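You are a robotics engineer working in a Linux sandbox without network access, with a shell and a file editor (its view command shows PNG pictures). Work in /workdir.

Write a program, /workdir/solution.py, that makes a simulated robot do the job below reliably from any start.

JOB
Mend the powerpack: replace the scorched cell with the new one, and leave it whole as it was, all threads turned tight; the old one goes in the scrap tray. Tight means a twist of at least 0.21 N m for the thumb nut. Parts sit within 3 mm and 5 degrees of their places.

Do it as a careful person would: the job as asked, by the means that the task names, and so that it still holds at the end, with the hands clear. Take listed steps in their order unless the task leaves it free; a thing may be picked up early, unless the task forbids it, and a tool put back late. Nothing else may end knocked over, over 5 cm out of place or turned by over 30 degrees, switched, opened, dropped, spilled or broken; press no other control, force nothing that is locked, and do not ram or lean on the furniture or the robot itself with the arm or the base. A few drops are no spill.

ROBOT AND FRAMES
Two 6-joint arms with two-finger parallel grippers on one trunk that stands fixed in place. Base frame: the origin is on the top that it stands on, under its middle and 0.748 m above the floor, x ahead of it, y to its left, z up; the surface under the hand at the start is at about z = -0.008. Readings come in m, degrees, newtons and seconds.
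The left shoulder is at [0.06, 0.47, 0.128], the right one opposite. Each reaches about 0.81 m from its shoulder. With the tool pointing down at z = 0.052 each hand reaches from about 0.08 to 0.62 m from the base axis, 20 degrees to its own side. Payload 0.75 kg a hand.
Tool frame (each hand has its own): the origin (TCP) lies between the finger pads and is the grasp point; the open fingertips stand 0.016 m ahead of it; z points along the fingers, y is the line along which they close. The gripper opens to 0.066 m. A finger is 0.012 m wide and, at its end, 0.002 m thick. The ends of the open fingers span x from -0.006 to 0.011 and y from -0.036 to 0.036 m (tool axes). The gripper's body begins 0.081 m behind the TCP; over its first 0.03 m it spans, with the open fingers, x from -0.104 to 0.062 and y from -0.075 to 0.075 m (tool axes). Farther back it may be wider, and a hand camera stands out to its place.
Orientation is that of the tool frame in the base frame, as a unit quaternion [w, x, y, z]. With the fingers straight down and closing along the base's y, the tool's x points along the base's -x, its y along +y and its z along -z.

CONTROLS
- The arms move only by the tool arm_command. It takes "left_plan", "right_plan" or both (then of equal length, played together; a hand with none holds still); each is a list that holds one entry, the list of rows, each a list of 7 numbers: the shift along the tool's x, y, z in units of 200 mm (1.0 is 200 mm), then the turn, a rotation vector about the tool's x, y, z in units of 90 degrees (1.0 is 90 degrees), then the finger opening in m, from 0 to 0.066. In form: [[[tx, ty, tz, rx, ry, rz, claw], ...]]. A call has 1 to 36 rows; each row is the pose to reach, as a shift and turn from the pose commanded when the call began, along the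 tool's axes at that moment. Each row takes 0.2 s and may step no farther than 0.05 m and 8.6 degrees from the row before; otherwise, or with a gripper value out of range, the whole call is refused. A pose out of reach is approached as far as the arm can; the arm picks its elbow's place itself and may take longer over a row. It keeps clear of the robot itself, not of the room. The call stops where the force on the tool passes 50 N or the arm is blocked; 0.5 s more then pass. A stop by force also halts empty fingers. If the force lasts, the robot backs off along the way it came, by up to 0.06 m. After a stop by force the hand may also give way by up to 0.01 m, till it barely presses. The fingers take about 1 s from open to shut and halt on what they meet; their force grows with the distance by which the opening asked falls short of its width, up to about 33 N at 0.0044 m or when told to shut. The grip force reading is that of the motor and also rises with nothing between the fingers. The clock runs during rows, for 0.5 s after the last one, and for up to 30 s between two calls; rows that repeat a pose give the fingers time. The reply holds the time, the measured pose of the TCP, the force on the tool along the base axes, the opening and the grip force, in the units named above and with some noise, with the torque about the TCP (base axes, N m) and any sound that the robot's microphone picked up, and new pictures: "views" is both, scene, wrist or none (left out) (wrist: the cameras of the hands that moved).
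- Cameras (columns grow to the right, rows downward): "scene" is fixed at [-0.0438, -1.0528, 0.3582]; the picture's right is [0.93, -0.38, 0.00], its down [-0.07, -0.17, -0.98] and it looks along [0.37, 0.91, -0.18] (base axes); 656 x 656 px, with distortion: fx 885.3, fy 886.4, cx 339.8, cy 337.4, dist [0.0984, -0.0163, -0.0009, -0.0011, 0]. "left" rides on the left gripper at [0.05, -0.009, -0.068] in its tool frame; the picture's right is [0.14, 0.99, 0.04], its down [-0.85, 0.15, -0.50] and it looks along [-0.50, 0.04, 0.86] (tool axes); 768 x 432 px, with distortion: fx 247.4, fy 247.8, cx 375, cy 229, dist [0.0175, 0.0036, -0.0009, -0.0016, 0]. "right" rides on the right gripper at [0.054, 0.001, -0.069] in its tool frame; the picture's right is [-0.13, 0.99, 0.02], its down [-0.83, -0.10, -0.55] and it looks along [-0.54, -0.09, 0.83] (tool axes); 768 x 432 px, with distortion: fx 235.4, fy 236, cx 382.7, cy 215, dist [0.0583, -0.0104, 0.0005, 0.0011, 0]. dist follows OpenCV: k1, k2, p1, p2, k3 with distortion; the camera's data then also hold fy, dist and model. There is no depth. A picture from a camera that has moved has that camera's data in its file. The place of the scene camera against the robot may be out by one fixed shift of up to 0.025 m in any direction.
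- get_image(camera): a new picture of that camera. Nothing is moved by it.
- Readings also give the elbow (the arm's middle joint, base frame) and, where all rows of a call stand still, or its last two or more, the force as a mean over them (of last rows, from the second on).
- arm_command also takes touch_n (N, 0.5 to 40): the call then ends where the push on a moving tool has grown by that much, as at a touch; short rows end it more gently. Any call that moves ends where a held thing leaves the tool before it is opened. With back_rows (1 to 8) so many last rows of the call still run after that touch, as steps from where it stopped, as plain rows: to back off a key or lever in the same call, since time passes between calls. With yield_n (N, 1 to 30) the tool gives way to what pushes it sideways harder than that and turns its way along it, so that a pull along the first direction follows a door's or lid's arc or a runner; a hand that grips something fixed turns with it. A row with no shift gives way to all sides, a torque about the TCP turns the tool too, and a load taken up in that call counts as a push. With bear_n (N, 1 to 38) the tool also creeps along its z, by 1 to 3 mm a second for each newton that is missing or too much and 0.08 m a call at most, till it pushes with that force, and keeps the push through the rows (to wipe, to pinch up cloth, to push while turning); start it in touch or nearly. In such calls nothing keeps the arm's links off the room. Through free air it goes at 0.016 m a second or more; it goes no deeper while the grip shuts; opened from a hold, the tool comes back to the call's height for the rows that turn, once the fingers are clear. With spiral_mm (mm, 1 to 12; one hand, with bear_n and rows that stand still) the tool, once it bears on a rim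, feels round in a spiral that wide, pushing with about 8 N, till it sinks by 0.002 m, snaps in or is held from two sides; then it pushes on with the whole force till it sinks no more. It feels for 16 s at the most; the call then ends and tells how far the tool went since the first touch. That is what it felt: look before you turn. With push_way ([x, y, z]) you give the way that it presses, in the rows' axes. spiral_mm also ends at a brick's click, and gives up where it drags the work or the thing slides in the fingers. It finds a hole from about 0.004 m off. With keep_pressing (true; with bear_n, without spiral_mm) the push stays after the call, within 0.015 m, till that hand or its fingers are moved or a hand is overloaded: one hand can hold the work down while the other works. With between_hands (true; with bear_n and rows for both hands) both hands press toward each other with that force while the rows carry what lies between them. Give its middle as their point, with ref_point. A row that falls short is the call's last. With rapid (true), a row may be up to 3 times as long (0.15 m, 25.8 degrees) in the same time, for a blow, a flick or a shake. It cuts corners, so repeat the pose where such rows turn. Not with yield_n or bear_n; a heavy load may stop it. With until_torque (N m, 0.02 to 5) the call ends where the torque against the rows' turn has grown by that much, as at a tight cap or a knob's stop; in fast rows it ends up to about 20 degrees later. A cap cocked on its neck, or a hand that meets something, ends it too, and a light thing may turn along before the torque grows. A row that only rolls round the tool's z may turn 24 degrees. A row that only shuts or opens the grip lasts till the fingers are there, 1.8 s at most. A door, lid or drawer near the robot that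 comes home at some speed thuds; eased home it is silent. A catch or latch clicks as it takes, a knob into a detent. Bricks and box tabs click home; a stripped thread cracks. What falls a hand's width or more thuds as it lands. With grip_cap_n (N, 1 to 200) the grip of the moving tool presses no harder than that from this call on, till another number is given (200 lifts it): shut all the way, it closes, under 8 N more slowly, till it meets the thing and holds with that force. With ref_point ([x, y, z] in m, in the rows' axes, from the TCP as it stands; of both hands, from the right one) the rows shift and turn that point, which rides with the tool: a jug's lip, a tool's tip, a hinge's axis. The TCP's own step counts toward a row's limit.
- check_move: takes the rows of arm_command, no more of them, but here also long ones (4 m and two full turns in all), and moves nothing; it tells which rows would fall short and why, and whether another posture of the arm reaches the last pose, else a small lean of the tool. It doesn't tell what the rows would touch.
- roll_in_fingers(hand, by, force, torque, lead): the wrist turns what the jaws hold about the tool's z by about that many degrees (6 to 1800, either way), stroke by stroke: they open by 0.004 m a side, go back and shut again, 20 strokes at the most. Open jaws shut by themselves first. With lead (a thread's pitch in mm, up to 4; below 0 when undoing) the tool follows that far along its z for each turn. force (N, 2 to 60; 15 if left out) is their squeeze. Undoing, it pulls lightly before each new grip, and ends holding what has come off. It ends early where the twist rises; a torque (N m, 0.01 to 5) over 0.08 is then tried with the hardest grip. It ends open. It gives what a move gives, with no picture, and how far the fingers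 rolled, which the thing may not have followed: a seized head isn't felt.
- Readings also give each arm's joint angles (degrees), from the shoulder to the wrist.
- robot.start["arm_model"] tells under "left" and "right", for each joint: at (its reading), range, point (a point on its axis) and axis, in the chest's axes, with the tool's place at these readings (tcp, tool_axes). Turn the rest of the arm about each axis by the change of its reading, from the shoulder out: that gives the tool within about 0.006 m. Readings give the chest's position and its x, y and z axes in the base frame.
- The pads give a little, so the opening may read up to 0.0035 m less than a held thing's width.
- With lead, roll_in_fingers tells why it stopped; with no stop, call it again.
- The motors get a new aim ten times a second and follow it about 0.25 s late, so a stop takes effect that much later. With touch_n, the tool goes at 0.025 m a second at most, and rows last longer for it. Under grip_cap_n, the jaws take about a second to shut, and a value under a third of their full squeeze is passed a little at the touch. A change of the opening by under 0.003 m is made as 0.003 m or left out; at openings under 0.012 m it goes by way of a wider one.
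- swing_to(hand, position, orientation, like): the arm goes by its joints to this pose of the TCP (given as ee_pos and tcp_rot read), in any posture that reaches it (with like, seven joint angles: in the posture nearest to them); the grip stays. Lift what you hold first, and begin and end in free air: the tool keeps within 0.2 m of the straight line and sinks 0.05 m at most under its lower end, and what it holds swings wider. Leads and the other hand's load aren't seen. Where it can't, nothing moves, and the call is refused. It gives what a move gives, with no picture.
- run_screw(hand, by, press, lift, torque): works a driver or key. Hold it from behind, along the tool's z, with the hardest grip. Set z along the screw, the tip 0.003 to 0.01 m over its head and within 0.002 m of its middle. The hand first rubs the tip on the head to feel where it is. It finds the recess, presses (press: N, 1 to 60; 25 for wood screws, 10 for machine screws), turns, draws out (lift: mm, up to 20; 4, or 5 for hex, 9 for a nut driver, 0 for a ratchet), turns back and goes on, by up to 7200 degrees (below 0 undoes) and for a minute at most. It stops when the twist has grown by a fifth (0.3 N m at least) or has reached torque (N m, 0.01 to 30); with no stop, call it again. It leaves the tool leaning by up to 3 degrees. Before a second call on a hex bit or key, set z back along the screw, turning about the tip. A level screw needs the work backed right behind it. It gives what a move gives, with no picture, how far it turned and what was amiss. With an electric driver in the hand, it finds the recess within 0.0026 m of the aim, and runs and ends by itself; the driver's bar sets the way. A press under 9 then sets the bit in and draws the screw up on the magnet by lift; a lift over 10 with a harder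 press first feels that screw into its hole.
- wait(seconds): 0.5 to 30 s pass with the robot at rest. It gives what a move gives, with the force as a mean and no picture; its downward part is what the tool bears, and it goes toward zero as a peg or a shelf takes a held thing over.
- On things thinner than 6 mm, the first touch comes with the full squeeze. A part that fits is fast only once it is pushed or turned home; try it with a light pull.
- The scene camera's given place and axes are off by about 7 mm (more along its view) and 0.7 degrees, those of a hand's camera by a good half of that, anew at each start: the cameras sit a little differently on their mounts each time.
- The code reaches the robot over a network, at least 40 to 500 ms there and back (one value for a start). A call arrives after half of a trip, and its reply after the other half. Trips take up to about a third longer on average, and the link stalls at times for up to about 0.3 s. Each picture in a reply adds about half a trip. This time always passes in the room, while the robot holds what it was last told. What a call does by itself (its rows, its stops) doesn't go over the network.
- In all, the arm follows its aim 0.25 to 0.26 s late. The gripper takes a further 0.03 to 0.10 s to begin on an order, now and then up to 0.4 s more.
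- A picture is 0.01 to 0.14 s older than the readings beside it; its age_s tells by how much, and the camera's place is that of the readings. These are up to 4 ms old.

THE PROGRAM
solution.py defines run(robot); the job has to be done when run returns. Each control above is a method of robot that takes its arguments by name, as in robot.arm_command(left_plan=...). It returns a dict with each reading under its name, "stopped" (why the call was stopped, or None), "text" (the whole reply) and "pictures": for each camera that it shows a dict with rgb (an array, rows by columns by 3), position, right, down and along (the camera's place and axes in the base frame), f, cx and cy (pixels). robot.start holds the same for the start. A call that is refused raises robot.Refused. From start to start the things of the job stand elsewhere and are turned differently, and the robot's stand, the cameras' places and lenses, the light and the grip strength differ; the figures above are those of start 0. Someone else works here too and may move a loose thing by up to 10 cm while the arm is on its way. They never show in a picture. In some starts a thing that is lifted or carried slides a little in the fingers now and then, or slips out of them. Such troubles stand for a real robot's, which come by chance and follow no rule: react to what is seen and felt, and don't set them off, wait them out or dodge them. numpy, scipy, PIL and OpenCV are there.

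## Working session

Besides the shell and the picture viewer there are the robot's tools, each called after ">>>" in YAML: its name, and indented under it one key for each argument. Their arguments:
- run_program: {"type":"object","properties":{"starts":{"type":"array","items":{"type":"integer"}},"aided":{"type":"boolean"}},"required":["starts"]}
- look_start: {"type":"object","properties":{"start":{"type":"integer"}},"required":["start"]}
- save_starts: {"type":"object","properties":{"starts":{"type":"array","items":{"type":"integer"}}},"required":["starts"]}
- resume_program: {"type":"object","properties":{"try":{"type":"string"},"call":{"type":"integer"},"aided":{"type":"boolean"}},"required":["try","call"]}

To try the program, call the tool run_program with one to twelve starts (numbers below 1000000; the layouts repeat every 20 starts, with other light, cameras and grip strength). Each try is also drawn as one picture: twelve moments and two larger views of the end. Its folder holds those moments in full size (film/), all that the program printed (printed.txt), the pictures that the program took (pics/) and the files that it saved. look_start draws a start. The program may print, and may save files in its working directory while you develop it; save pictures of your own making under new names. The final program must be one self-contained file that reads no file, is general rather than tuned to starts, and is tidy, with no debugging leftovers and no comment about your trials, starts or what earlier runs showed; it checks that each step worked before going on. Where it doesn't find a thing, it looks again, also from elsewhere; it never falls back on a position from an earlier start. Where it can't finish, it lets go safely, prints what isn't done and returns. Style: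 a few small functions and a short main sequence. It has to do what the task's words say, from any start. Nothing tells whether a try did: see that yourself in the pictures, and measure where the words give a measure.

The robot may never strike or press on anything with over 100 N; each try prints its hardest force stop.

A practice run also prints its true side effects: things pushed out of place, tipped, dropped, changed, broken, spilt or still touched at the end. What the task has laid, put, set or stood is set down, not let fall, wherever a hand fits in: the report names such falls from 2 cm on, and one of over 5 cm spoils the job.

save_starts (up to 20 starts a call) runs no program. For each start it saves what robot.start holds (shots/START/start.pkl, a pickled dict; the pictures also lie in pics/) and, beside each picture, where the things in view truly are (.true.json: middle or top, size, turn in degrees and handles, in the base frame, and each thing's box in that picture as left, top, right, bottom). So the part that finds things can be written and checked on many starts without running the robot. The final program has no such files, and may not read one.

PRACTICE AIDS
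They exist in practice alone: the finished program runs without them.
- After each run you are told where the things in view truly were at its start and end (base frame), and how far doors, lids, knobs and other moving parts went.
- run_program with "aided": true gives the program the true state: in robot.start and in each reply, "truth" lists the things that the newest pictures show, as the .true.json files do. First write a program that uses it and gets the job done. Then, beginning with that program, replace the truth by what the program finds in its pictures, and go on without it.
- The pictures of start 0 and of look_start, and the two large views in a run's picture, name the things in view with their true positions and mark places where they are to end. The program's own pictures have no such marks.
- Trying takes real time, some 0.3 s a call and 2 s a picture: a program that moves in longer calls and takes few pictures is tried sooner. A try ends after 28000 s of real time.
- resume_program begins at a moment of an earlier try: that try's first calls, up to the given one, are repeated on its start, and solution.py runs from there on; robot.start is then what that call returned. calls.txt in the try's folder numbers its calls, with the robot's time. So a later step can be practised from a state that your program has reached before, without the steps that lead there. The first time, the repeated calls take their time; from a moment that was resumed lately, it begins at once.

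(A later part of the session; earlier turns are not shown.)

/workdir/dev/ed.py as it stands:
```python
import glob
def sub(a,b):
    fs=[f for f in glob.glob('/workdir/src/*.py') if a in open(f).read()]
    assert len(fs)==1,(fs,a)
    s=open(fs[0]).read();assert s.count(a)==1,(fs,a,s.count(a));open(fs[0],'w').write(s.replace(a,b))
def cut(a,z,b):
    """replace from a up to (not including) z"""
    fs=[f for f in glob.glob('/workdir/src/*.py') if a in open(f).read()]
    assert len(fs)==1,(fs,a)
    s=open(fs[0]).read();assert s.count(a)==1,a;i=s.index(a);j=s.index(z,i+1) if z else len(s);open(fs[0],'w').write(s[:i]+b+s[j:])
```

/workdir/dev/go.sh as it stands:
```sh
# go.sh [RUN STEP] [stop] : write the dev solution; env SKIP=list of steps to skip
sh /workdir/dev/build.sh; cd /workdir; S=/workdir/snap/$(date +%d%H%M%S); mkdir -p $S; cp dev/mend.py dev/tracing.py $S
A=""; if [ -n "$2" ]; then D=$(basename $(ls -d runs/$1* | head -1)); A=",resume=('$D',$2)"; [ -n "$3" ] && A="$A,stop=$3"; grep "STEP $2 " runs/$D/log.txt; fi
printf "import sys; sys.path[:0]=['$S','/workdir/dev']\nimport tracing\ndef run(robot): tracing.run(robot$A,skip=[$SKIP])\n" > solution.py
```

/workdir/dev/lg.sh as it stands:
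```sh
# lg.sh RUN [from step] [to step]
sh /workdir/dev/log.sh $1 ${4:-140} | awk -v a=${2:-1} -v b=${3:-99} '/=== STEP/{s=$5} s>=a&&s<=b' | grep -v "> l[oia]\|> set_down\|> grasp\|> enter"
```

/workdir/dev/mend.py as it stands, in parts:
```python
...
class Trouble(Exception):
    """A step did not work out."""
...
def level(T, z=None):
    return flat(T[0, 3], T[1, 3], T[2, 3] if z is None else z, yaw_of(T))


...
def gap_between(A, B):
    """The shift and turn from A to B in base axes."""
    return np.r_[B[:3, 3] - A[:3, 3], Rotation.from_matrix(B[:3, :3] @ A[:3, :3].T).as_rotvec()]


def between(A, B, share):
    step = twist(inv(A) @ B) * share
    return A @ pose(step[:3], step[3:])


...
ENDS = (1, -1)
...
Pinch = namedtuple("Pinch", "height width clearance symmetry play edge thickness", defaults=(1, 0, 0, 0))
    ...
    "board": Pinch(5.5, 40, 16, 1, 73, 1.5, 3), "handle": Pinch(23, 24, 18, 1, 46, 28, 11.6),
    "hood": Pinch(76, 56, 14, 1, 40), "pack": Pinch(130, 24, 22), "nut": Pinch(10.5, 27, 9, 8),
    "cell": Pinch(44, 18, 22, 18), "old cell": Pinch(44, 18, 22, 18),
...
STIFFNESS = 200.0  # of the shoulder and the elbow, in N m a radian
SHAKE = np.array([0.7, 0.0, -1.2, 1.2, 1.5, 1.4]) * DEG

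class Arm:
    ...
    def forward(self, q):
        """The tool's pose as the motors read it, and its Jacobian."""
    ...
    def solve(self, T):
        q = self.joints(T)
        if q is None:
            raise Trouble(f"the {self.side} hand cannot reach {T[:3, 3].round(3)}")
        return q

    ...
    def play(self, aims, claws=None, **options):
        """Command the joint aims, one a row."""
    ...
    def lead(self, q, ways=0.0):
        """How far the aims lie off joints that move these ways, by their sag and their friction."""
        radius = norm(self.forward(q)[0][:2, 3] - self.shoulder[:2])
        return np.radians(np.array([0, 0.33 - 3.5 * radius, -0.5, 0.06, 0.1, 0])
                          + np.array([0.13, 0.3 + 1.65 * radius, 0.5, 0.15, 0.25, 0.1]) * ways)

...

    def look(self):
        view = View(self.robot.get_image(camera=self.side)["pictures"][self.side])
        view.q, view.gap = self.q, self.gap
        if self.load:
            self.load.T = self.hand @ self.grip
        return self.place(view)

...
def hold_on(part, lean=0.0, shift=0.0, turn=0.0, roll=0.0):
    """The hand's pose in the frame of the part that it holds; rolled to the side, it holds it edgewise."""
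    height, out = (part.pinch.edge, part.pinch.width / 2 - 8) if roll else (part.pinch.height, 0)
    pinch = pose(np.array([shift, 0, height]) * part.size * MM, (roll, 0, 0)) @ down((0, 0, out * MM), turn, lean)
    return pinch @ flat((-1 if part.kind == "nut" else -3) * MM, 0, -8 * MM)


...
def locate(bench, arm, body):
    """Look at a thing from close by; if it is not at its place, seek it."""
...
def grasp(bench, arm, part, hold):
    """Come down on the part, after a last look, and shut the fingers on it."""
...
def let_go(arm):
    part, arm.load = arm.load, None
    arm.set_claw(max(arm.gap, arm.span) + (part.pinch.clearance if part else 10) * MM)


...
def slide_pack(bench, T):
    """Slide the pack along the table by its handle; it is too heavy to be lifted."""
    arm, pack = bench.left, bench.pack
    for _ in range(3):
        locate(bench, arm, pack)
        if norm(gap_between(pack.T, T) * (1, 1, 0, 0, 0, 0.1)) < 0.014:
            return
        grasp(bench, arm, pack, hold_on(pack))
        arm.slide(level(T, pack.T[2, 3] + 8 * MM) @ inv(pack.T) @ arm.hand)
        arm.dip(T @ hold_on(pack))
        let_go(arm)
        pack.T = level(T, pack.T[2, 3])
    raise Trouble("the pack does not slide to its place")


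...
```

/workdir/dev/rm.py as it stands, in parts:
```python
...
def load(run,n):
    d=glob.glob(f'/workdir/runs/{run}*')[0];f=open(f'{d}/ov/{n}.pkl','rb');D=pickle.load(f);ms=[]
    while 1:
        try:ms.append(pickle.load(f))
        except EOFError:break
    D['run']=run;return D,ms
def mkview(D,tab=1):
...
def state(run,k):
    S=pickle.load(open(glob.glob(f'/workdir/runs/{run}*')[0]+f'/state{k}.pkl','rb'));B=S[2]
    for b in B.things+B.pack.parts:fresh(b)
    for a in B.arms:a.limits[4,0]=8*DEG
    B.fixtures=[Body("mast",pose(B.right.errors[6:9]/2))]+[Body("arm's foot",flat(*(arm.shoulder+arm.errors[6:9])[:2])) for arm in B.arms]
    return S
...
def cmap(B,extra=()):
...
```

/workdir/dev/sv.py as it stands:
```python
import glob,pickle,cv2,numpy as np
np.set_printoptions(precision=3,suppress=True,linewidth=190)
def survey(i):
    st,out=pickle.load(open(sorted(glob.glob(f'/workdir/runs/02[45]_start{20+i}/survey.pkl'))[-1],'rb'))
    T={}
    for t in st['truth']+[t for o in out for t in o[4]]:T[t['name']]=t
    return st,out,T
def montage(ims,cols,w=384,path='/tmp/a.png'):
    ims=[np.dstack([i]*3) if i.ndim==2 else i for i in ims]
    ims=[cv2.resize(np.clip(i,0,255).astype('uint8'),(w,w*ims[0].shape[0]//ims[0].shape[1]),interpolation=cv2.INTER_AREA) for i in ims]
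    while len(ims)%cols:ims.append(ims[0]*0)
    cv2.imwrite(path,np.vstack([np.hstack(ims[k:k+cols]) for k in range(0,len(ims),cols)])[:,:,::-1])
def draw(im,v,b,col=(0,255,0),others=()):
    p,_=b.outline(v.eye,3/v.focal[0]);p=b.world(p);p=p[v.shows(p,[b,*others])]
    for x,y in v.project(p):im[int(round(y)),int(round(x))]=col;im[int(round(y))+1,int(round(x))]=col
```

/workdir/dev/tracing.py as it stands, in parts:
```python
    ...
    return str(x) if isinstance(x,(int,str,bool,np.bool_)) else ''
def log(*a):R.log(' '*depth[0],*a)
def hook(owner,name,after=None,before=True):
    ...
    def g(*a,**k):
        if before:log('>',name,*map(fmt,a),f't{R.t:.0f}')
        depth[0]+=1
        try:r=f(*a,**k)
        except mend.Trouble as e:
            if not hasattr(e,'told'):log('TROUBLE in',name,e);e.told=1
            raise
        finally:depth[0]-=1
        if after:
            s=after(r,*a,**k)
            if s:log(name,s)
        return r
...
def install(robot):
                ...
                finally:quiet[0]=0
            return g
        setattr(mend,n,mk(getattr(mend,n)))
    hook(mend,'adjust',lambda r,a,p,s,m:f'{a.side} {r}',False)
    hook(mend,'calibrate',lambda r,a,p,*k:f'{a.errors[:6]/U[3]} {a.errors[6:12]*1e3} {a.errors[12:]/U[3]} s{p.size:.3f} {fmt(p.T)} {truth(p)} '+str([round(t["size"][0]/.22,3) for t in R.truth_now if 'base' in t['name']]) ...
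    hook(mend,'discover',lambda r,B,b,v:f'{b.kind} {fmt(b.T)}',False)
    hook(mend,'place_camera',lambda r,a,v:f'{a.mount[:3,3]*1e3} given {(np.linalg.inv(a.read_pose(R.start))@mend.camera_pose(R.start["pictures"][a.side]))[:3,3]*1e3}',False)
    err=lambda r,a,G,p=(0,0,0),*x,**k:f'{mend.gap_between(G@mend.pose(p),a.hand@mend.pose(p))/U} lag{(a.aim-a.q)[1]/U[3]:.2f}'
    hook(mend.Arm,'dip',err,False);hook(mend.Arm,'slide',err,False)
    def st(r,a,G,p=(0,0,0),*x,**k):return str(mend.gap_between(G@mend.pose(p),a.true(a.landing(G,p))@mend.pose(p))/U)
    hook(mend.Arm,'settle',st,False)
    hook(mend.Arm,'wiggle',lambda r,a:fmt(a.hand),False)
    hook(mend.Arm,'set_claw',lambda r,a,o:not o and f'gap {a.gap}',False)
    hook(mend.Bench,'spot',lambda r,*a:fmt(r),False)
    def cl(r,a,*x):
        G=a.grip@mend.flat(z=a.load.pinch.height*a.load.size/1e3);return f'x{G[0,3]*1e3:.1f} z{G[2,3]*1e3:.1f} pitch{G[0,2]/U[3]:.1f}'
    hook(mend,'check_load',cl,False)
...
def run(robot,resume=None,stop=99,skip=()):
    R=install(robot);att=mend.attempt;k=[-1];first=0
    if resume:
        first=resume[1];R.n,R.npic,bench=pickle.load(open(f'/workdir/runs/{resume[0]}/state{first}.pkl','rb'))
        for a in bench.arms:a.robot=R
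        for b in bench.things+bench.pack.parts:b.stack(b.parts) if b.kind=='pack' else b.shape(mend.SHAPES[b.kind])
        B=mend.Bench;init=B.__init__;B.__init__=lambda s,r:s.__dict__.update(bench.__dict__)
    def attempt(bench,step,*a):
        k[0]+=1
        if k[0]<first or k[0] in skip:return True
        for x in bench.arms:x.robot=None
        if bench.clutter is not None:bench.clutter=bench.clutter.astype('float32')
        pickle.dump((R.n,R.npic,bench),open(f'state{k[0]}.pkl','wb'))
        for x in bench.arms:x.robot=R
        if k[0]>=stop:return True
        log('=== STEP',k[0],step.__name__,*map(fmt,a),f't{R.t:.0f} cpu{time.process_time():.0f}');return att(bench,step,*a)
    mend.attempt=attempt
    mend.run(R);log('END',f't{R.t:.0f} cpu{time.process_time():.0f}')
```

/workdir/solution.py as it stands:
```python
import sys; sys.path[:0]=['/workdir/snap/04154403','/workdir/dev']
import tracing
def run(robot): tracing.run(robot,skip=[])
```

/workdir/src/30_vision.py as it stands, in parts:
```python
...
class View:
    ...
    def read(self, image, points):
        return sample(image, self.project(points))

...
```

```bash
cd /workdir/dev; python - <<'E'
from ed import *
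sub('"pack": Pinch(130, 24, 22)','"pack": Pinch(90, 56, 14)')
sub('''SHAKE = np''','''PAYLOAD = 7.0
SHAKE = np''')
sub('''    def look(self):''','''    def haul(self, T):
        """Drag a heavy thing to T, bearing part of its weight; the aim runs ahead by what the hand falls short."""
        ahead = np.zeros(6)
        for _ in range(4):
            shares = np.linspace(0, 1, int(stride(self.hand, T) / 0.007) + 3)
            path = [self.solve(between(self.hand, T, share)) for share in shares]
            ways = np.sign(path[-1] - path[0])
            self.play([q + self.lead(q, ways) + PAYLOAD * self.forward(q)[1][2] / STIFFNESS + ahead for q in path])
            if stride(self.hand, T) < 0.004:
                return
            miss = np.clip(gap_between(self.hand, T), *np.outer(ENDS[::-1], (0.012, 0.012, 0, 0, 0, 0.1)))
            ahead += np.linalg.solve(self.forward(self.q)[1], miss)

    def look(self):''')
sub('''def between(A''','''def stride(A, B):
    """How far two poses lie apart on the table, a turn counting as at the end of the pack."""
    return norm(gap_between(A, B) * (1, 1, 0, 0, 0, 0.1))


def between(A''')
cut('''    """Slide the pack along''','''    raise Trouble("the pack does not slide''','''    """Slide the pack along the table, held by its sides; it is too heavy to be lifted."""
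    arm, pack = bench.left, bench.pack
    for _ in range(4):
        locate(bench, arm, pack)
        if stride(pack.T, T) < 0.012:
            return
        grasp(bench, arm, pack, hold_on(pack))
        grip = inv(arm.hand) @ pack.T
        arm.haul(level(T, pack.T[2, 3]) @ inv(grip))
        pack.T = level(arm.hand @ grip, bench.table)
        let_go(arm)
''')
s=open('tracing.py').read()
s=s.replace("            if not hasattr(e,'told'):log('TROUBLE in',name,e);e.told=1\n","""            if not hasattr(e,'told'):
                log('TROUBLE in',name,e);e.told=1;NT[0]+=1
                if NT[0]>NT[1]:raise Abort
""").replace("def log(*a)","class Abort(Exception):pass\nNT=[0,3]\ndef log(*a)")
s=s.replace("        k[0]+=1\n","        k[0]+=1;NT[0]=0\n").replace("    mend.run(R);log(","    try:mend.run(R)\n    except Abort:print('dev abort')\n    log(")
s=s.replace("hook(mend.Arm,'slide',err,False)","hook(mend.Arm,'slide',err,False);hook(mend.Arm,'haul',err,False)")
open('tracing.py','w').write(s)
E
sh go.sh 044 1
```

```text
[64 p29]  === STEP 1 bring_pack_into_reach t131 cpu48
```

>>> resume_program:
  try: "044_start52"
  call: 64
  aided: true

```text
start 52: the program ran to its end; ended at 717 s after 216 calls; force stops 0; side effects: none; picture: runs/045_start52/film.png
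truly, at the start (base frame, m): powerpack base middle [0.292, 0.136, 0.059], turned -10.0 degrees; cell middle [0.054, -0.295, 0.025], turned -134.0 degrees; pack hood middle [0.292, 0.136, 0.053], turned -10.0 degrees; carrying handle middle [0.292, 0.136, 0.124], turned -10.0 degrees; thumb nut middle [0.2, 0.152, 0.123], turned -10.0 degrees; thumb nut middle [0.384, 0.12, 0.123], turned -10.0 degrees; pack scrap top [0.265, -0.021, -0.006], turned 93.0 degrees; scrap tray middle [0.265, -0.021, 0.005], turned 93.0 degrees
truly, at the end (base frame, m): powerpack base middle [0.26, 0.137, 0.059], turned -10.0 degrees; cell middle [0.194, 0.149, 0.036], turned -10.0 degrees; cell middle [0.054, -0.295, 0.025], turned -134.0 degrees; cell middle [0.247, 0.14, 0.036], turned -10.0 degrees; cell middle [0.273, 0.135, 0.036], turned -10.0 degrees; cell middle [0.299, 0.13, 0.036], turned -10.0 degrees; cell middle [0.325, 0.125, 0.036], turned -10.0 degrees; contact bar middle [0.439, 0.224, -0.005], turned -1.0 degrees; spacer pad middle [0.301, 0.286, -0.004], turned 0.0 degrees; charging board middle [0.521, 0.344, -0.003], turned 0.0 degrees; pack hood middle [0.361, 0.419, 0.043], turned -1.0 degrees; carrying handle middle [0.521, 0.491, 0.008], turned -1.0 degrees; scorched cell middle [0.266, -0.023, 0.029], turned 113.0 degrees; pack scrap top [0.265, -0.021, -0.006], turned 93.0 degrees; scrap tray middle [0.265, -0.021, 0.005], turned 93.0 degrees; leaflet middle [0.557, -0.067, 0.114], turned -88.0 degrees
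fit new cell: there is no room for the hand
fit new cell: there is no room for the hand
fit new cell: there is no room for the hand
dev abort
```

```bash
cd /workdir/dev; sh lg.sh 045 1 1 150; sh lg.sh 045 9 10 150 | grep -v "stroke\|settle"; python - <<'E'
from rm import *
n,p,B=state('045',10)
D,ms=load('045',p+2)
montage([cv2.resize(cmap(B),(768,576)),cv2.resize(np.pad(mkview(D).picture['rgb'],((72,72),(0,0),(0,0))),(768,576))],2,700)
E
```

```text
[64 p29] === STEP 1 bring_pack_into_reach t0 cpu1
[67 p30] match pack 0.75 c0.61 d [0.3 -0.4 0.3 -0. 0.2 -0.1] err[2.8 5.3 2.2] tilt0 
[69 p31] match pack 0.71 c0.50 d [-0.6 -0.4 -0.6 0. 0.2 0. ] err[2.6 4.9 1.6] tilt0 
[73 p31] settle [-0.4 -0. 0. -0.1 -0.1 -0.1]
[75 p31] dip [-0.4 0.4 -0.6 -0. 0. 0. ] lag-0.17
[76 p31] set_claw gap 0.059
[80 p31] haul [-7.3 -0.6 4. 0.6 2.1 0.4] lag-0.14
[83 p32] match pack 0.77 c0.60 d [-0.9 -0. 0.3 -0.1 0.2 0. ] err[2.5 4.3 2.3] tilt0 
[248 p60] === STEP 9 scrap_old_cell t646 cpu24
[250 p61] match pack 0.72 c1.00 d [-0.2 -0.7 0. -0.1 0.1 -0.1] err[1.8 4.8 2.1] tilt0 
[252 p62] find_scorched (np.float64(-37.5) 10)
[254 p63] match pack 0.73 c1.00 d [-0.6 -0.3 0.5 -0.1 0.2 0. ] err[1.7 4.9 2.3] tilt0 
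[257 p64] match old cell 0.59 c0.71 d [0.4 0.6 0.5 -0.1 0.1 -1.1] err[2.1 3.9 3.5] tilt0 
[260 p64] dip [-0.2 -0.5 0.6 -0.2 -0.2 0.2] lag0.16
[261 p64] set_claw gap 0.0177
[262 p64] slide [-0.2 -0.6 0.5 0.2 0.1 0.3] lag-2.07
[263 p65] match old cell 0.57 c0.91 d [0.1 0. 0.6 0.4 -0.4 -0. ] err[3. 4.7 4.1] tilt1 
[263 p65] check_load x3.8 z8.0 pitch0.4
[265 p66] match tray 0.85 c0.71 d [4.2 3.4 -5.1 -0.1 -0.1 0. ] err[3.4 1.8 -2.9] tilt0 
[267 p67] match old cell 0.62 c0.93 d [0.1 0.3 -0.1 0.5 0.1 -0. ] err[3.5 4.9 4.4] tilt4 
[267 p67] check_load x3.7 z8.1 pitch0.4
[269 p67] dip [0.2 -0.1 2.5 -0.4 0.1 0.2] lag1.38
[272 p68] match tray 0.76 c0.64 d [-0.2 2.3 -4.5 0.1 -0.3 0. ] err[5.7 2.3 -2.5] tilt0 
[272 p68] === STEP 10 fit_new_cell t706 cpu27
[274 p69] match pack 0.73 c1.00 d [-0.5 -0.2 0.6 -0.1 0.2 -0.1] err[1.7 5. 2.4] tilt0 
[274 p69] TROUBLE in locate there is no room for the hand
[276 p70] match pack 0.73 c1.00 d [0.2 -0.2 0. -0.1 0. 0. ] err[2.2 5. 2.2] tilt0 
[276 p70] TROUBLE in locate there is no room for the hand
[278 p71] match pack 0.73 c1.00 d [-1.1 -0.3 0.5 -0.2 0.2 0. ] err[1.5 5.1 2.2] tilt0 
[278 p71] TROUBLE in locate there is no room for the hand
[280 p72] match pack 0.73 c1.00 d [-0.5 -0.4 0.6 -0.2 0.2 -0. ] err[1.6 5. 2.4] tilt0 
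[280 p72] TROUBLE in locate there is no room for the hand
[280 p72] END t717 cpu31
```

View /tmp/a.png

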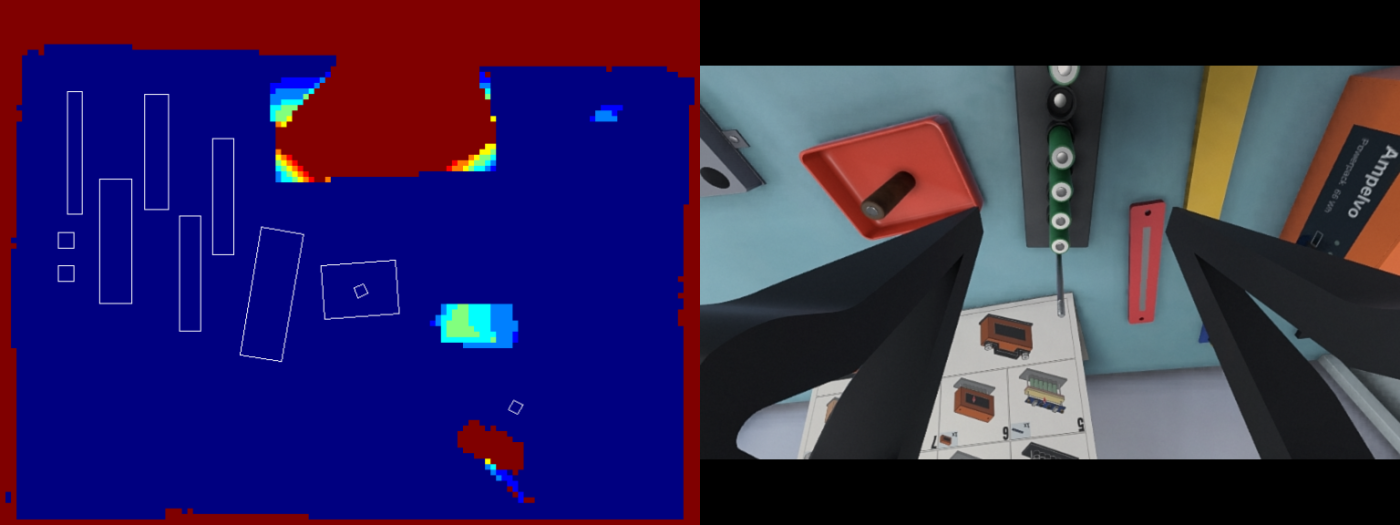

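```bash
cd /workdir/dev; python - <<'E'
import sv,numpy as np
for i in range(20):
    st,out,T=sv.survey(i);s=''
    for k in('cell','scrap tray','powerpack base'):
        c=np.array(T[k]['centre'][:2]) if k in T else np.zeros(2)*np.nan
        s+=f' {k[:5]} {c} L{np.linalg.norm(c-(.06,.47)):.2f} R{np.linalg.norm(c-(.06,-.47)):.2f}'
    print(i,s)
E
sh go.sh; sed -i 's/robot,skip/robot,stop=2,skip/' ../solution.py; cat ../solution.py
```

```text
0  cell [ 0.404 -0.053] L0.63 R0.54 scrap [ 0.503 -0.176] L0.78 R0.53 power [0.36  0.121] L0.46 R0.66
1  cell [ 0.354 -0.132] L0.67 R0.45 scrap [0.336 0.028] L0.52 R0.57 power [0.177 0.019] L0.47 R0.50
2  cell [0.174 0.049] L0.44 R0.53 scrap [ 0.386 -0.036] L0.60 R0.54 power [0.257 0.17 ] L0.36 R0.67
3  cell [ 0.22  -0.336] L0.82 R0.21 scrap [ 0.322 -0.155] L0.68 R0.41 power [0.294 0.137] L0.41 R0.65
4  cell [0.297 0.119] L0.42 R0.63 scrap [ 0.229 -0.027] L0.52 R0.47 power [0.278 0.263] L0.30 R0.76
5  cell [ 0.219 -0.055] L0.55 R0.44 scrap [ 0.33  -0.115] L0.64 R0.45 power [0.187 0.163] L0.33 R0.65
6  cell [ 0.061 -0.053] L0.52 R0.42 scrap [ 0.184 -0.071] L0.56 R0.42 power [0.205 0.097] L0.40 R0.59
7  cell [0.318 0.108] L0.44 R0.63 scrap [ 0.324 -0.158] L0.68 R0.41 power [0.162 0.022] L0.46 R0.50
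8  cell [ 0.202 -0.23 ] L0.71 R0.28 scrap [0.141 0.039] L0.44 R0.52 power [0.308 0.099] L0.45 R0.62
9  cell [0.201 0.047] L0.45 R0.54 scrap [ 0.404 -0.156] L0.71 R0.47 power [0.363 0.071] L0.50 R0.62
10  cell [ 0.209 -0.116] L0.60 R0.38 scrap [ 0.22  -0.213] L0.70 R0.30 power [0.252 0.075] L0.44 R0.58
11  cell [ 0.236 -0.13 ] L0.63 R0.38 scrap [ 0.299 -0.233] L0.74 R0.34 power [0.173 0.128] L0.36 R0.61
12  cell [ 0.054 -0.295] L0.77 R0.18 scrap [ 0.265 -0.021] L0.53 R0.49 power [0.292 0.136] L0.41 R0.65
13  cell [ 0.145 -0.073] L0.55 R0.41 scrap [ 0.412 -0.201] L0.76 R0.44 power [0.128 0.121] L0.36 R0.59
14  cell [0.109 0.007] L0.47 R0.48 scrap [ 0.427 -0.186] L0.75 R0.46 power [0.397 0.13 ] L0.48 R0.69
15  cell [ 0.099 -0.273] L0.74 R0.20 scrap [0.156 0.11 ] L0.37 R0.59 power [0.297 0.04 ] L0.49 R0.56
16  cell [ 0.157 -0.241] L0.72 R0.25 scrap [ 0.388 -0.176] L0.72 R0.44 power [0.328 0.003] L0.54 R0.54
17  cell [ 0.073 -0.294] L0.76 R0.18 scrap [ 0.177 -0.03 ] L0.51 R0.46 power [ 0.316 -0.011] L0.54 R0.53
18  cell [ 0.146 -0.199] L0.67 R0.28 scrap [ 0.422 -0.133] L0.70 R0.49 power [0.243 0.078] L0.43 R0.58
19  cell [0.295 0.086] L0.45 R0.60 scrap [ 0.403 -0.188] L0.74 R0.44 power [0.405 0.089] L0.51 R0.66
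import sys; sys.path[:0]=['/workdir/snap/04162202','/workdir/dev']
import tracing
def run(robot): tracing.run(robot,stop=2,skip=[])
```

>>> run_program:
  starts: [44,46,47,48,50,53,55,56,59]
  aided: true

```text
start 44: the program ran to its end; ended at 1076 s after 449 calls; force stops 0; side effects: none; picture: runs/046_start44/film.png
truly, at the start (base frame, m): powerpack base middle [0.278, 0.263, 0.057], turned -46.0 degrees; cell middle [0.297, 0.119, 0.025], turned 135.0 degrees; pack hood middle [0.278, 0.263, 0.051], turned -46.0 degrees; carrying handle middle [0.278, 0.263, 0.117], turned -46.0 degrees; thumb nut middle [0.218, 0.325, 0.117], turned 148.0 degrees; thumb nut middle [0.338, 0.2, 0.116], turned -46.0 degrees; pack scrap top [0.229, -0.027, -0.003], turned 1.0 degrees
truly, at the end (base frame, m): powerpack base middle [0.278, 0.263, 0.057], turned -46.0 degrees; cell middle [0.297, 0.119, 0.025], turned 135.0 degrees; pack hood middle [0.278, 0.263, 0.051], turned -46.0 degrees; carrying handle middle [0.278, 0.263, 0.117], turned -46.0 degrees; thumb nut middle [0.218, 0.325, 0.117], turned 148.0 degrees; thumb nut middle [0.338, 0.2, 0.116], turned -46.0 degrees; pack scrap top [0.229, -0.027, -0.003], turned 1.0 degrees
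survey: there is no room for the hand
survey: there is no room for the hand
survey: there is no room for the hand
survey: there is no room for the hand
survey: there is no room for the hand
survey: there is no room for the hand
survey: there is no room for the hand
survey: there is no room for the hand
Not done: survey, bring pack into reach, take off nut, take off nut, take off handle, take off hood, take off board, take off pad, take off bar, scrap old cell, fit new cell, put on bar, put on pad, put on board, put on hood, put on handle, put on nut, put on nut, put pack back

start 46: the program ran to its end; ended at 210 s after 78 calls; force stops 0; side effects: none; picture: runs/046_start46/film.png
truly, at the start (base frame, m): powerpack base middle [0.205, 0.097, 0.063], turned -30.0 degrees; cell middle [0.061, -0.053, 0.03], turned 154.0 degrees; pack hood middle [0.205, 0.097, 0.057], turned -30.0 degrees; carrying handle middle [0.205, 0.097, 0.124], turned -30.0 degrees; thumb nut middle [0.128, 0.14, 0.125], turned 70.0 degrees; thumb nut middle [0.282, 0.053, 0.123], turned -30.0 degrees; pack scrap top [0.184, -0.071, 0.001], turned 141.0 degrees; leaflet middle [0.444, 0.046, 0.123], turned -89.0 degrees
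truly, at the end (base frame, m): powerpack base middle [0.167, 0.096, 0.063], turned -44.0 degrees; cell middle [0.061, -0.053, 0.03], turned 154.0 degrees; pack hood middle [0.167, 0.096, 0.057], turned -44.0 degrees; carrying handle middle [0.167, 0.096, 0.124], turned -44.0 degrees; thumb nut middle [0.104, 0.158, 0.125], turned 56.0 degrees; thumb nut middle [0.231, 0.035, 0.123], turned -44.0 degrees; pack scrap top [0.184, -0.071, 0.001], turned 141.0 degrees; scrap tray middle [0.184, -0.071, 0.012], turned 141.0 degrees; leaflet middle [0.444, 0.046, 0.123], turned -89.0 degrees

start 47: the program ran to its end; ended at 225 s after 78 calls; force stops 0; side effects: none; picture: runs/046_start47/film.png
truly, at the start (base frame, m): powerpack base middle [0.162, 0.022, 0.061], turned -114.0 degrees; cell middle [0.318, 0.108, 0.029], turned -150.0 degrees; pack hood middle [0.162, 0.022, 0.056], turned -114.0 degrees; carrying handle middle [0.162, 0.022, 0.122], turned -114.0 degrees; thumb nut middle [0.198, 0.101, 0.123], turned -108.0 degrees; thumb nut middle [0.126, -0.058, 0.122], turned 68.0 degrees; pack scrap top [0.324, -0.158, 0.001], turned -97.0 degrees; scrap tray middle [0.324, -0.158, 0.011], turned -97.0 degrees; leaflet middle [0.501, 0.13, 0.122], turned -101.0 degrees; mug middle [-0.049, -0.189, 0.044], turned -112.0 degrees
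truly, at the end (base frame, m): powerpack base middle [0.161, 0.039, 0.061], turned -114.0 degrees; cell middle [0.318, 0.108, 0.029], turned -150.0 degrees; pack hood middle [0.161, 0.04, 0.056], turned -114.0 degrees; carrying handle middle [0.161, 0.04, 0.122], turned -114.0 degrees; thumb nut middle [0.197, 0.118, 0.123], turned -108.0 degrees; thumb nut middle [0.125, -0.041, 0.122], turned 68.0 degrees; pack scrap top [0.324, -0.158, 0.001], turned -97.0 degrees; scrap tray middle [0.324, -0.158, 0.011], turned -97.0 degrees; leaflet middle [0.501, 0.13, 0.122], turned -101.0 degrees; mug middle [-0.049, -0.189, 0.044], turned -112.0 degrees

start 48: the program ran to its end; ended at 203 s after 79 calls; force stops 0; side effects: none; picture: runs/046_start48/film.png
truly, at the start (base frame, m): powerpack base middle [0.308, 0.099, 0.063], turned -65.0 degrees; cell middle [0.202, -0.23, 0.028], turned 117.0 degrees; pack hood middle [0.308, 0.099, 0.057], turned -65.0 degrees; carrying handle middle [0.308, 0.099, 0.128], turned -65.0 degrees; thumb nut middle [0.269, 0.184, 0.128], turned -139.0 degrees; thumb nut middle [0.348, 0.013, 0.129], turned -85.0 degrees; leaflet middle [0.506, 0.027, 0.118], turned -92.0 degrees
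truly, at the end (base frame, m): powerpack base middle [0.289, 0.098, 0.063], turned -95.0 degrees; cell middle [0.202, -0.23, 0.028], turned 117.0 degrees; pack hood middle [0.289, 0.099, 0.057], turned -96.0 degrees; carrying handle middle [0.289, 0.099, 0.128], turned -96.0 degrees; thumb nut middle [0.297, 0.192, 0.128], turned -169.0 degrees; thumb nut middle [0.28, 0.004, 0.129], turned -115.0 degrees; pack scrap top [0.141, 0.039, -0.003], turned 92.0 degrees; leaflet middle [0.506, 0.027, 0.118], turned -92.0 degrees; scrap tray middle [0.141, 0.039, 0.008], turned 92.0 degrees

start 50: the program ran to its end; ended at 200 s after 80 calls; force stops 0; side effects: none; picture: runs/046_start50/film.png
truly, at the start (base frame, m): powerpack base middle [0.252, 0.075, 0.067], turned -140.0 degrees; cell middle [0.209, -0.116, 0.032], turned 169.0 degrees; pack hood middle [0.252, 0.075, 0.061], turned -140.0 degrees; carrying handle middle [0.252, 0.075, 0.132], turned -140.0 degrees; thumb nut middle [0.324, 0.136, 0.132], turned -140.0 degrees; thumb nut middle [0.179, 0.014, 0.132], turned -140.0 degrees; pack scrap top [0.22, -0.213, 0.001], turned -92.0 degrees; leaflet middle [0.468, 0.008, 0.125], turned -97.0 degrees; scrap tray middle [0.22, -0.213, 0.012], turned -92.0 degrees
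truly, at the end (base frame, m): powerpack base middle [0.208, 0.074, 0.067], turned -125.0 degrees; cell middle [0.209, -0.116, 0.032], turned 169.0 degrees; pack hood middle [0.208, 0.074, 0.061], turned -125.0 degrees; carrying handle middle [0.208, 0.074, 0.132], turned -125.0 degrees; thumb nut middle [0.262, 0.152, 0.132], turned -125.0 degrees; thumb nut middle [0.154, -0.003, 0.132], turned -125.0 degrees; pack scrap top [0.22, -0.213, 0.001], turned -92.0 degrees; leaflet middle [0.468, 0.008, 0.125], turned -97.0 degrees; scrap tray middle [0.22, -0.213, 0.012], turned -92.0 degrees

start 53: the program ran to its end; ended at 179 s after 66 calls; force stops 0; side effects: none; picture: runs/046_start53/film.png
truly, at the start (base frame, m): powerpack base middle [0.128, 0.121, 0.053], turned -102.0 degrees; cell middle [0.145, -0.073, 0.022], turned 95.0 degrees; pack hood middle [0.128, 0.121, 0.048], turned -102.0 degrees; carrying handle middle [0.128, 0.121, 0.111], turned -102.0 degrees; thumb nut middle [0.145, 0.203, 0.11], turned -102.0 degrees; thumb nut middle [0.111, 0.04, 0.11], turned -102.0 degrees; pack scrap top [0.412, -0.201, -0.005], turned -74.0 degrees; scrap tray middle [0.412, -0.201, 0.006], turned -74.0 degrees; leaflet middle [0.456, 0.143, 0.123], turned -94.0 degrees
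truly, at the end (base frame, m): powerpack base middle [0.128, 0.121, 0.053], turned -102.0 degrees; cell middle [0.145, -0.073, 0.022], turned 95.0 degrees; pack hood middle [0.128, 0.121, 0.048], turned -102.0 degrees; carrying handle middle [0.128, 0.121, 0.111], turned -102.0 degrees; thumb nut middle [0.145, 0.203, 0.11], turned -102.0 degrees; thumb nut middle [0.111, 0.04, 0.11], turned -102.0 degrees; pack scrap top [0.412, -0.201, -0.005], turned -74.0 degrees; leaflet middle [0.456, 0.143, 0.123], turned -94.0 degrees; scrap tray middle [0.412, -0.201, 0.006], turned -74.0 degrees; mug middle [0.042, -0.241, 0.039], turned -113.0 degrees

start 55: the program ran to its end; ended at 219 s after 82 calls; force stops 0; side effects: none; picture: runs/046_start55/film.png
truly, at the start (base frame, m): powerpack base middle [0.297, 0.04, 0.059], turned -110.0 degrees; cell middle [0.099, -0.273, 0.028], turned -74.0 degrees; pack hood middle [0.297, 0.04, 0.053], turned -110.0 degrees; carrying handle middle [0.297, 0.04, 0.117], turned -110.0 degrees; thumb nut middle [0.325, 0.12, 0.119], turned -79.0 degrees; thumb nut middle [0.268, -0.04, 0.118], turned 139.0 degrees; pack scrap top [0.156, 0.11, 0.0], turned -100.0 degrees; leaflet middle [0.53, 0.097, 0.134], turned -89.0 degrees; scrap tray middle [0.156, 0.11, 0.01], turned -100.0 degrees; mug middle [-0.083, -0.189, 0.044], turned -167.0 degrees
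truly, at the end (base frame, m): powerpack base middle [0.26, 0.058, 0.059], turned -110.0 degrees; cell middle [0.099, -0.273, 0.028], turned -74.0 degrees; pack hood middle [0.26, 0.058, 0.053], turned -110.0 degrees; carrying handle middle [0.261, 0.058, 0.117], turned -110.0 degrees; thumb nut middle [0.289, 0.137, 0.119], turned -79.0 degrees; thumb nut middle [0.231, -0.022, 0.118], turned 139.0 degrees; pack scrap top [0.156, 0.11, 0.0], turned -100.0 degrees; scrap tray middle [0.156, 0.11, 0.01], turned -100.0 degrees; leaflet middle [0.53, 0.097, 0.134], turned -89.0 degrees

start 56: the program ran to its end; ended at 209 s after 78 calls; force stops 0; side effects: none; picture: runs/046_start56/film.png
truly, at the start (base frame, m): powerpack base middle [0.328, 0.003, 0.057], turned -135.0 degrees; cell middle [0.157, -0.241, 0.025], turned -138.0 degrees; pack hood middle [0.328, 0.003, 0.052], turned -135.0 degrees; carrying handle middle [0.328, 0.003, 0.119], turned -135.0 degrees; thumb nut middle [0.391, 0.066, 0.12], turned 166.0 degrees; thumb nut middle [0.265, -0.06, 0.12], turned -171.0 degrees; pack scrap top [0.388, -0.176, -0.005], turned -103.0 degrees; scrap tray middle [0.388, -0.176, 0.006], turned -103.0 degrees; leaflet middle [0.605, -0.048, 0.118], turned -93.0 degrees; mug middle [0.006, -0.263, 0.039], turned -175.0 degrees
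truly, at the end (base frame, m): powerpack base middle [0.307, 0.06, 0.057], turned -135.0 degrees; cell middle [0.157, -0.241, 0.025], turned -138.0 degrees; pack hood middle [0.307, 0.061, 0.052], turned -135.0 degrees; carrying handle middle [0.307, 0.061, 0.119], turned -135.0 degrees; thumb nut middle [0.37, 0.123, 0.12], turned 166.0 degrees; thumb nut middle [0.244, -0.002, 0.12], turned -171.0 degrees; pack scrap top [0.388, -0.176, -0.005], turned -103.0 degrees; leaflet middle [0.605, -0.048, 0.118], turned -93.0 degrees; scrap tray middle [0.388, -0.176, 0.006], turned -103.0 degrees; mug middle [0.006, -0.263, 0.039], turned -175.0 degrees

start 59: the program ran to its end; ended at 246 s after 82 calls; force stops 0; side effects: none; picture: runs/046_start59/film.png
truly, at the start (base frame, m): powerpack base middle [0.405, 0.089, 0.063], turned -130.0 degrees; cell middle [0.295, 0.086, 0.032], turned 145.0 degrees; pack hood middle [0.405, 0.089, 0.058], turned -130.0 degrees; carrying handle middle [0.405, 0.089, 0.123], turned -130.0 degrees; thumb nut middle [0.46, 0.155, 0.125], turned -138.0 degrees; thumb nut middle [0.35, 0.022, 0.124], turned 157.0 degrees; pack scrap top [0.403, -0.188, 0.004], turned -65.0 degrees; scrap tray middle [0.403, -0.188, 0.015], turned -65.0 degrees; mug middle [0.095, -0.23, 0.047], turned 149.0 degrees; leaflet middle [0.624, -0.061, 0.14], turned -94.0 degrees
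truly, at the end (base frame, m): powerpack base middle [0.402, 0.147, 0.063], turned -115.0 degrees; cell middle [0.295, 0.086, 0.032], turned 145.0 degrees; pack hood middle [0.402, 0.147, 0.058], turned -115.0 degrees; carrying handle middle [0.402, 0.147, 0.123], turned -115.0 degrees; thumb nut middle [0.439, 0.225, 0.125], turned -123.0 degrees; thumb nut middle [0.366, 0.068, 0.124], turned 172.0 degrees; pack scrap top [0.403, -0.188, 0.004], turned -65.0 degrees; leaflet middle [0.624, -0.061, 0.14], turned -94.0 degrees; mug middle [0.095, -0.23, 0.047], turned 149.0 degrees; scrap tray middle [0.403, -0.188, 0.015], turned -65.0 degrees
```

```bash
cd /workdir/dev; python - <<'E'
s=open('tracing.py').read()
s=s.replace("""                log('TROUBLE in',name,e);e.told=1;NT[0]+=1
                if NT[0]>NT[1]:raise Abort
""","""                log('TROUBLE in',name,e);e.told=1
""").replace("    mend.attempt=attempt\n","""    mend.attempt=attempt
    def say(*a):
        print(*a);log('SAID',*a);NT[0]+=1
        if NT[0]>NT[1]-2*(k[0]==0):raise Abort
    mend.print=say
""")
open('tracing.py','w').write(s)
E
for s in 44 46 47 48 50 53 55 56 59; do sh lg.sh 046_start$s 0 1 170 | grep "calibrate\|discover\|haul" | head -9 | tail -n +3 | cut -c1-160| sed 2d; done; python - <<'E'
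from rm import *
vs=[mkview(load('046_start44',k)[0],0) for k in range(11,21)]
montage([v.picture['rgb'] for v in vs],4,380)
E
```

```text
[102 p45] calibrate [0. 0. 0.1 -2.1 0.3 -6.1] [-0. -0. 0.5 -0.3 0. -0. ] [0.2 -0.1 0. ] s0.987 [279.1 267.4 -5.4 0. 0. -45.2] err[1.1 4.4 1.6] tilt0 [0.982]
[158 p70] calibrate [0. 0. -0. -2.2 0.4 -6.1] [-0. -0. 0.4 -0.4 -0. -0. ] [0.2 -0.1 0. ] s0.987 [279. 267.8 -5. 0. 0. -45. ] err[1. 4.8 2. ] tilt0 [0.982]
[158 p70] calibrate [-0. -0.1 0. -2. 0.4 -6.4] [0. 0. 0.3 -0.4 -0.1 0.1] [0.2 -0. 0. ] s0.986 [278.4 267.7 -3.9 0. 0. -45.4] err[0.4 4.7 3.1] tilt0 [0.982]
[214 p95] calibrate [0. 0. 0.2 -2.1 0.3 -6.2] [-0. -0. 0.5 -0.2 -0. -0. ] [0.3 -0. 0. ] s0.987 [278.8 267.6 -5.4 0. 0. -45.2] err[0.8 4.6 1.6] tilt0 [0.982]
[214 p95] calibrate [-0. 0.1 -0.3 -2.1 0.5 -6.3] [0. 0. 0.4 -0.2 -0.2 0.1] [0.2 -0. 0. ] s0.988 [279.1 267.2 -4.8 0. 0. -45.3] err[1.1 4.2 2.2] tilt0 [0.982]
[270 p120] calibrate [0. -0.1 0.1 -2.2 0.4 -6.3] [0. -0. 0.4 -0.1 0. -0. ] [0.3 -0. 0. ] s0.988 [279. 268.2 -5. 0. 0. -45.3] err[1. 5.2 2. ] tilt0 [0.982]
[64 p29] calibrate [0. 0.3 -0.1 -1.7 0.8 1.4] [-0. 0. 0.2 -0.5 -0. 0.7] [-0.2 -0. -0. ] s1.007 [206.3 98.8 -1.8 0. 0. -29.1] err[1.3 1.8 1.2] tilt0 [1.005]
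[64 p29] calibrate [-0.8 0.2 -1.4 2.7 1.8 -1.5] [4.1 -2. 6.6 2.6 0. -0.2] [0.1 0.2 -0. ] s1.007 [206.3 98.8 -1.8 0. 0. -29.1] err[1.3 1.8 1.2] tilt0 [1.005]
[64 p29] discover tray [188.9 -71.4 -1.8 0. 0. -37.9]
[64 p29] discover cell [62.9 -54.8 -1.8 0. 0. 89.1]
[75 p31] haul [2.5 -1.9 0.2 -0.1 -0. 0.5] lag-3.16
[64 p29] calibrate [0. -0.4 0.1 2.8 -0.9 -0.3] [-0. -0. 0.2 -0.2 -0.1 0.4] [0.2 -0.1 0. ] s0.996 [156.6 17.3 -1.7 0. 0. 65. ] err[-5.4 -4.7 1.3] tilt0 [0.991]
[64 p29] calibrate [-0.6 0.4 -0.7 0.3 -0.2 1.9] [-11.9 -5.3 0.8 -0.7 0.4 0.1] [0. 0.1 0. ] s0.996 [156.6 17.3 -1.7 0. 0. 65. ] err[-5.4 -4.7 1.3] tilt0 [0.991]
[64 p29] discover tray [318.7 -173.1 -1.7 0. 0. 81.8]
[64 p29] discover cell [315.4 104.6 -1.7 0. 0. 62.7]
[75 p31] haul [-0.4 -3. 1. -0.4 -0.2 -0. ] lag-3.32
[65 p29] calibrate [-0. -0.1 0.9 -1.6 -1.3 -1.8] [-0. 0. 0.8 3.2 -2.3 -2.6] [0. 0.1 0. ] s1.066 [313.1 102.3 -9.8 0. 0. -64.9] err[5.1 3.3 -3.8] tilt0 [1.068]
[65 p29] calibrate [0.8 0.7 -0.1 -0.7 -3.5 4.3] [-1.2 1.9 -2. -0.6 -0. 0.1] [-0.2 0.2 0. ] s1.066 [313.1 102.3 -9.8 0. 0. -64.9] err[5.1 3.3 -3.8] tilt0 [1.068]
[65 p29] discover tray [145.8 49.8 -9.8 0. 0. -86.9]
[65 p29] discover cell [209. -227.1 -9.8 0. 0. 76.6]
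[76 p31] haul [-0.3 -0.2 0.9 -0.2 -0. -0.5] lag-3.35
[65 p29] calibrate [0. 0.4 -0.5 0.5 1.3 -1.6] [-0. 0. 0.2 -0.4 0.1 0.3] [-0.2 -0.3 0. ] s1.078 [247.7 73.7 -2.5 0. 0. 39.9] err[-4.3 -1.3 0.5] tilt0 [1.077]
[65 p29] calibrate [0.4 0.2 -0.8 -1.8 2. 2.5] [-1.7 -2.5 4.6 1.5 0.1 -0.1] [-0.3 0.3 0. ] s1.078 [247.7 73.7 -2.5 0. 0. 39.9] err[-4.3 -1.3 0.5] tilt0 [1.077]
[65 p29] discover tray [213.7 -222.6 -2.5 0. 0. 87.9]
[65 p29] discover cell [204.5 -117.2 -2.5 0. 0. -55.9]
[77 p31] haul [-3.4 -1.6 0.2 0.1 -0.3 0.3] lag-3.15
[64 p29] calibrate [0. -0.2 -0.6 -0.4 0.2 -0.1] [-0. 0. 0.4 -0.6 0.2 0.7] [0.2 -0.2 0. ] s0.945 [129.4 121.8 -5.1 0. 0. 78.1] err[1.4 0.8 2.9] tilt0 [0.945]
[64 p29] calibrate [-0.2 -0. -0.8 1. 0.2 -2.7] [-0.1 -1. 5.2 1.6 0.1 -0.2] [-0.1 0.2 -0. ] s0.945 [129.4 121.8 -5.1 0. 0. 78.1] err[1.4 0.8 2.9] tilt0 [0.945]
[64 p29] discover tray [423.7 -213. -5.1 0. 0. -76.1]
[64 p29] discover cell [147.9 -73. -5.1 0. 0. -50.3]
[64 p29] calibrate [0. 0.4 -0.6 0.2 0.9 2.1] [-0. 0. 0.1 -0.6 0.1 0.5] [-0.2 0.2 -0. ] s0.962 [294.8 39.3 -1.2 0. 0. 70.2] err[-2.2 -0.7 2.8] tilt0 [0.964]
[64 p29] calibrate [-0.6 -0.3 -0.2 2.2 0.6 -2.8] [-0.8 -2.8 0. 0.1 0.2 0.1] [-0. -0.1 -0. ] s0.962 [294.8 39.3 -1.2 0. 0. 70.2] err[-2.2 -0.7 2.8] tilt0 [0.964]
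[64 p29] discover tray [153.6 115.7 -1.2 0. 0. 79.2]
[64 p29] discover cell [94.1 -278.2 -1.2 0. 0. 48.4]
[79 p31] haul [2.7 -0.9 1.6 -0.2 -0.5 -0.2] lag-3.26
[64 p29] calibrate [-0. 0.3 -0.3 0.9 0.6 1.8] [-0. 0. 0.6 -0.5 -0.1 0.4] [-0.1 0.2 -0. ] s1.015 [324.2 1. -6.5 0. 0. 44.5] err[-3.8 -2. 1.5] tilt0 [1.014]
[64 p29] calibrate [-0.7 -0.3 -0.6 3.3 -0.2 1.1] [-6.6 -6.1 4.5 -0.8 -0.1 -0.2] [0.1 -0. 0. ] s1.015 [324.2 1. -6.5 0. 0. 44.5] err[-3.8 -2. 1.5] tilt0 [1.014]
[64 p29] discover tray [379.1 -177. -6.5 0. 0. 76.5]
[64 p29] discover cell [151. -246.4 -6.5 0. 0. -86.7]
[75 p31] haul [0.1 -2.9 1.1 -0.3 -0.2 -0.1] lag-3.59
[64 p29] calibrate [-0. 0.3 -0.5 2. 2.1 -1.9] [0. -0. -0. -0.5 -0.2 0.5] [-0.1 -0. 0. ] s0.984 [394.7 82.5 0. 0. 0. 50.1] err[-10.3 -6.5 0. ] tilt0 [0.982]
[64 p29] calibrate [-0.4 -0. 0. 0.7 -0.5 5.9] [-13.1 -7. 0.2 0. 0.1 0.1] [0. 0.1 0. ] s0.984 [394.7 82.5 0. 0. 0. 50.1] err[-10.3 -6.5 0. ] tilt0 [0.982]
[64 p29] discover tray [392.6 -200.1 0. 0. 0. -65.6]
[64 p29] discover cell [283.4 82.8 0. 0. 0. 89.2]
[79 p31] haul [-1.4 -1.7 1.3 -0.3 -0.1 -0.3] lag-1.28
```

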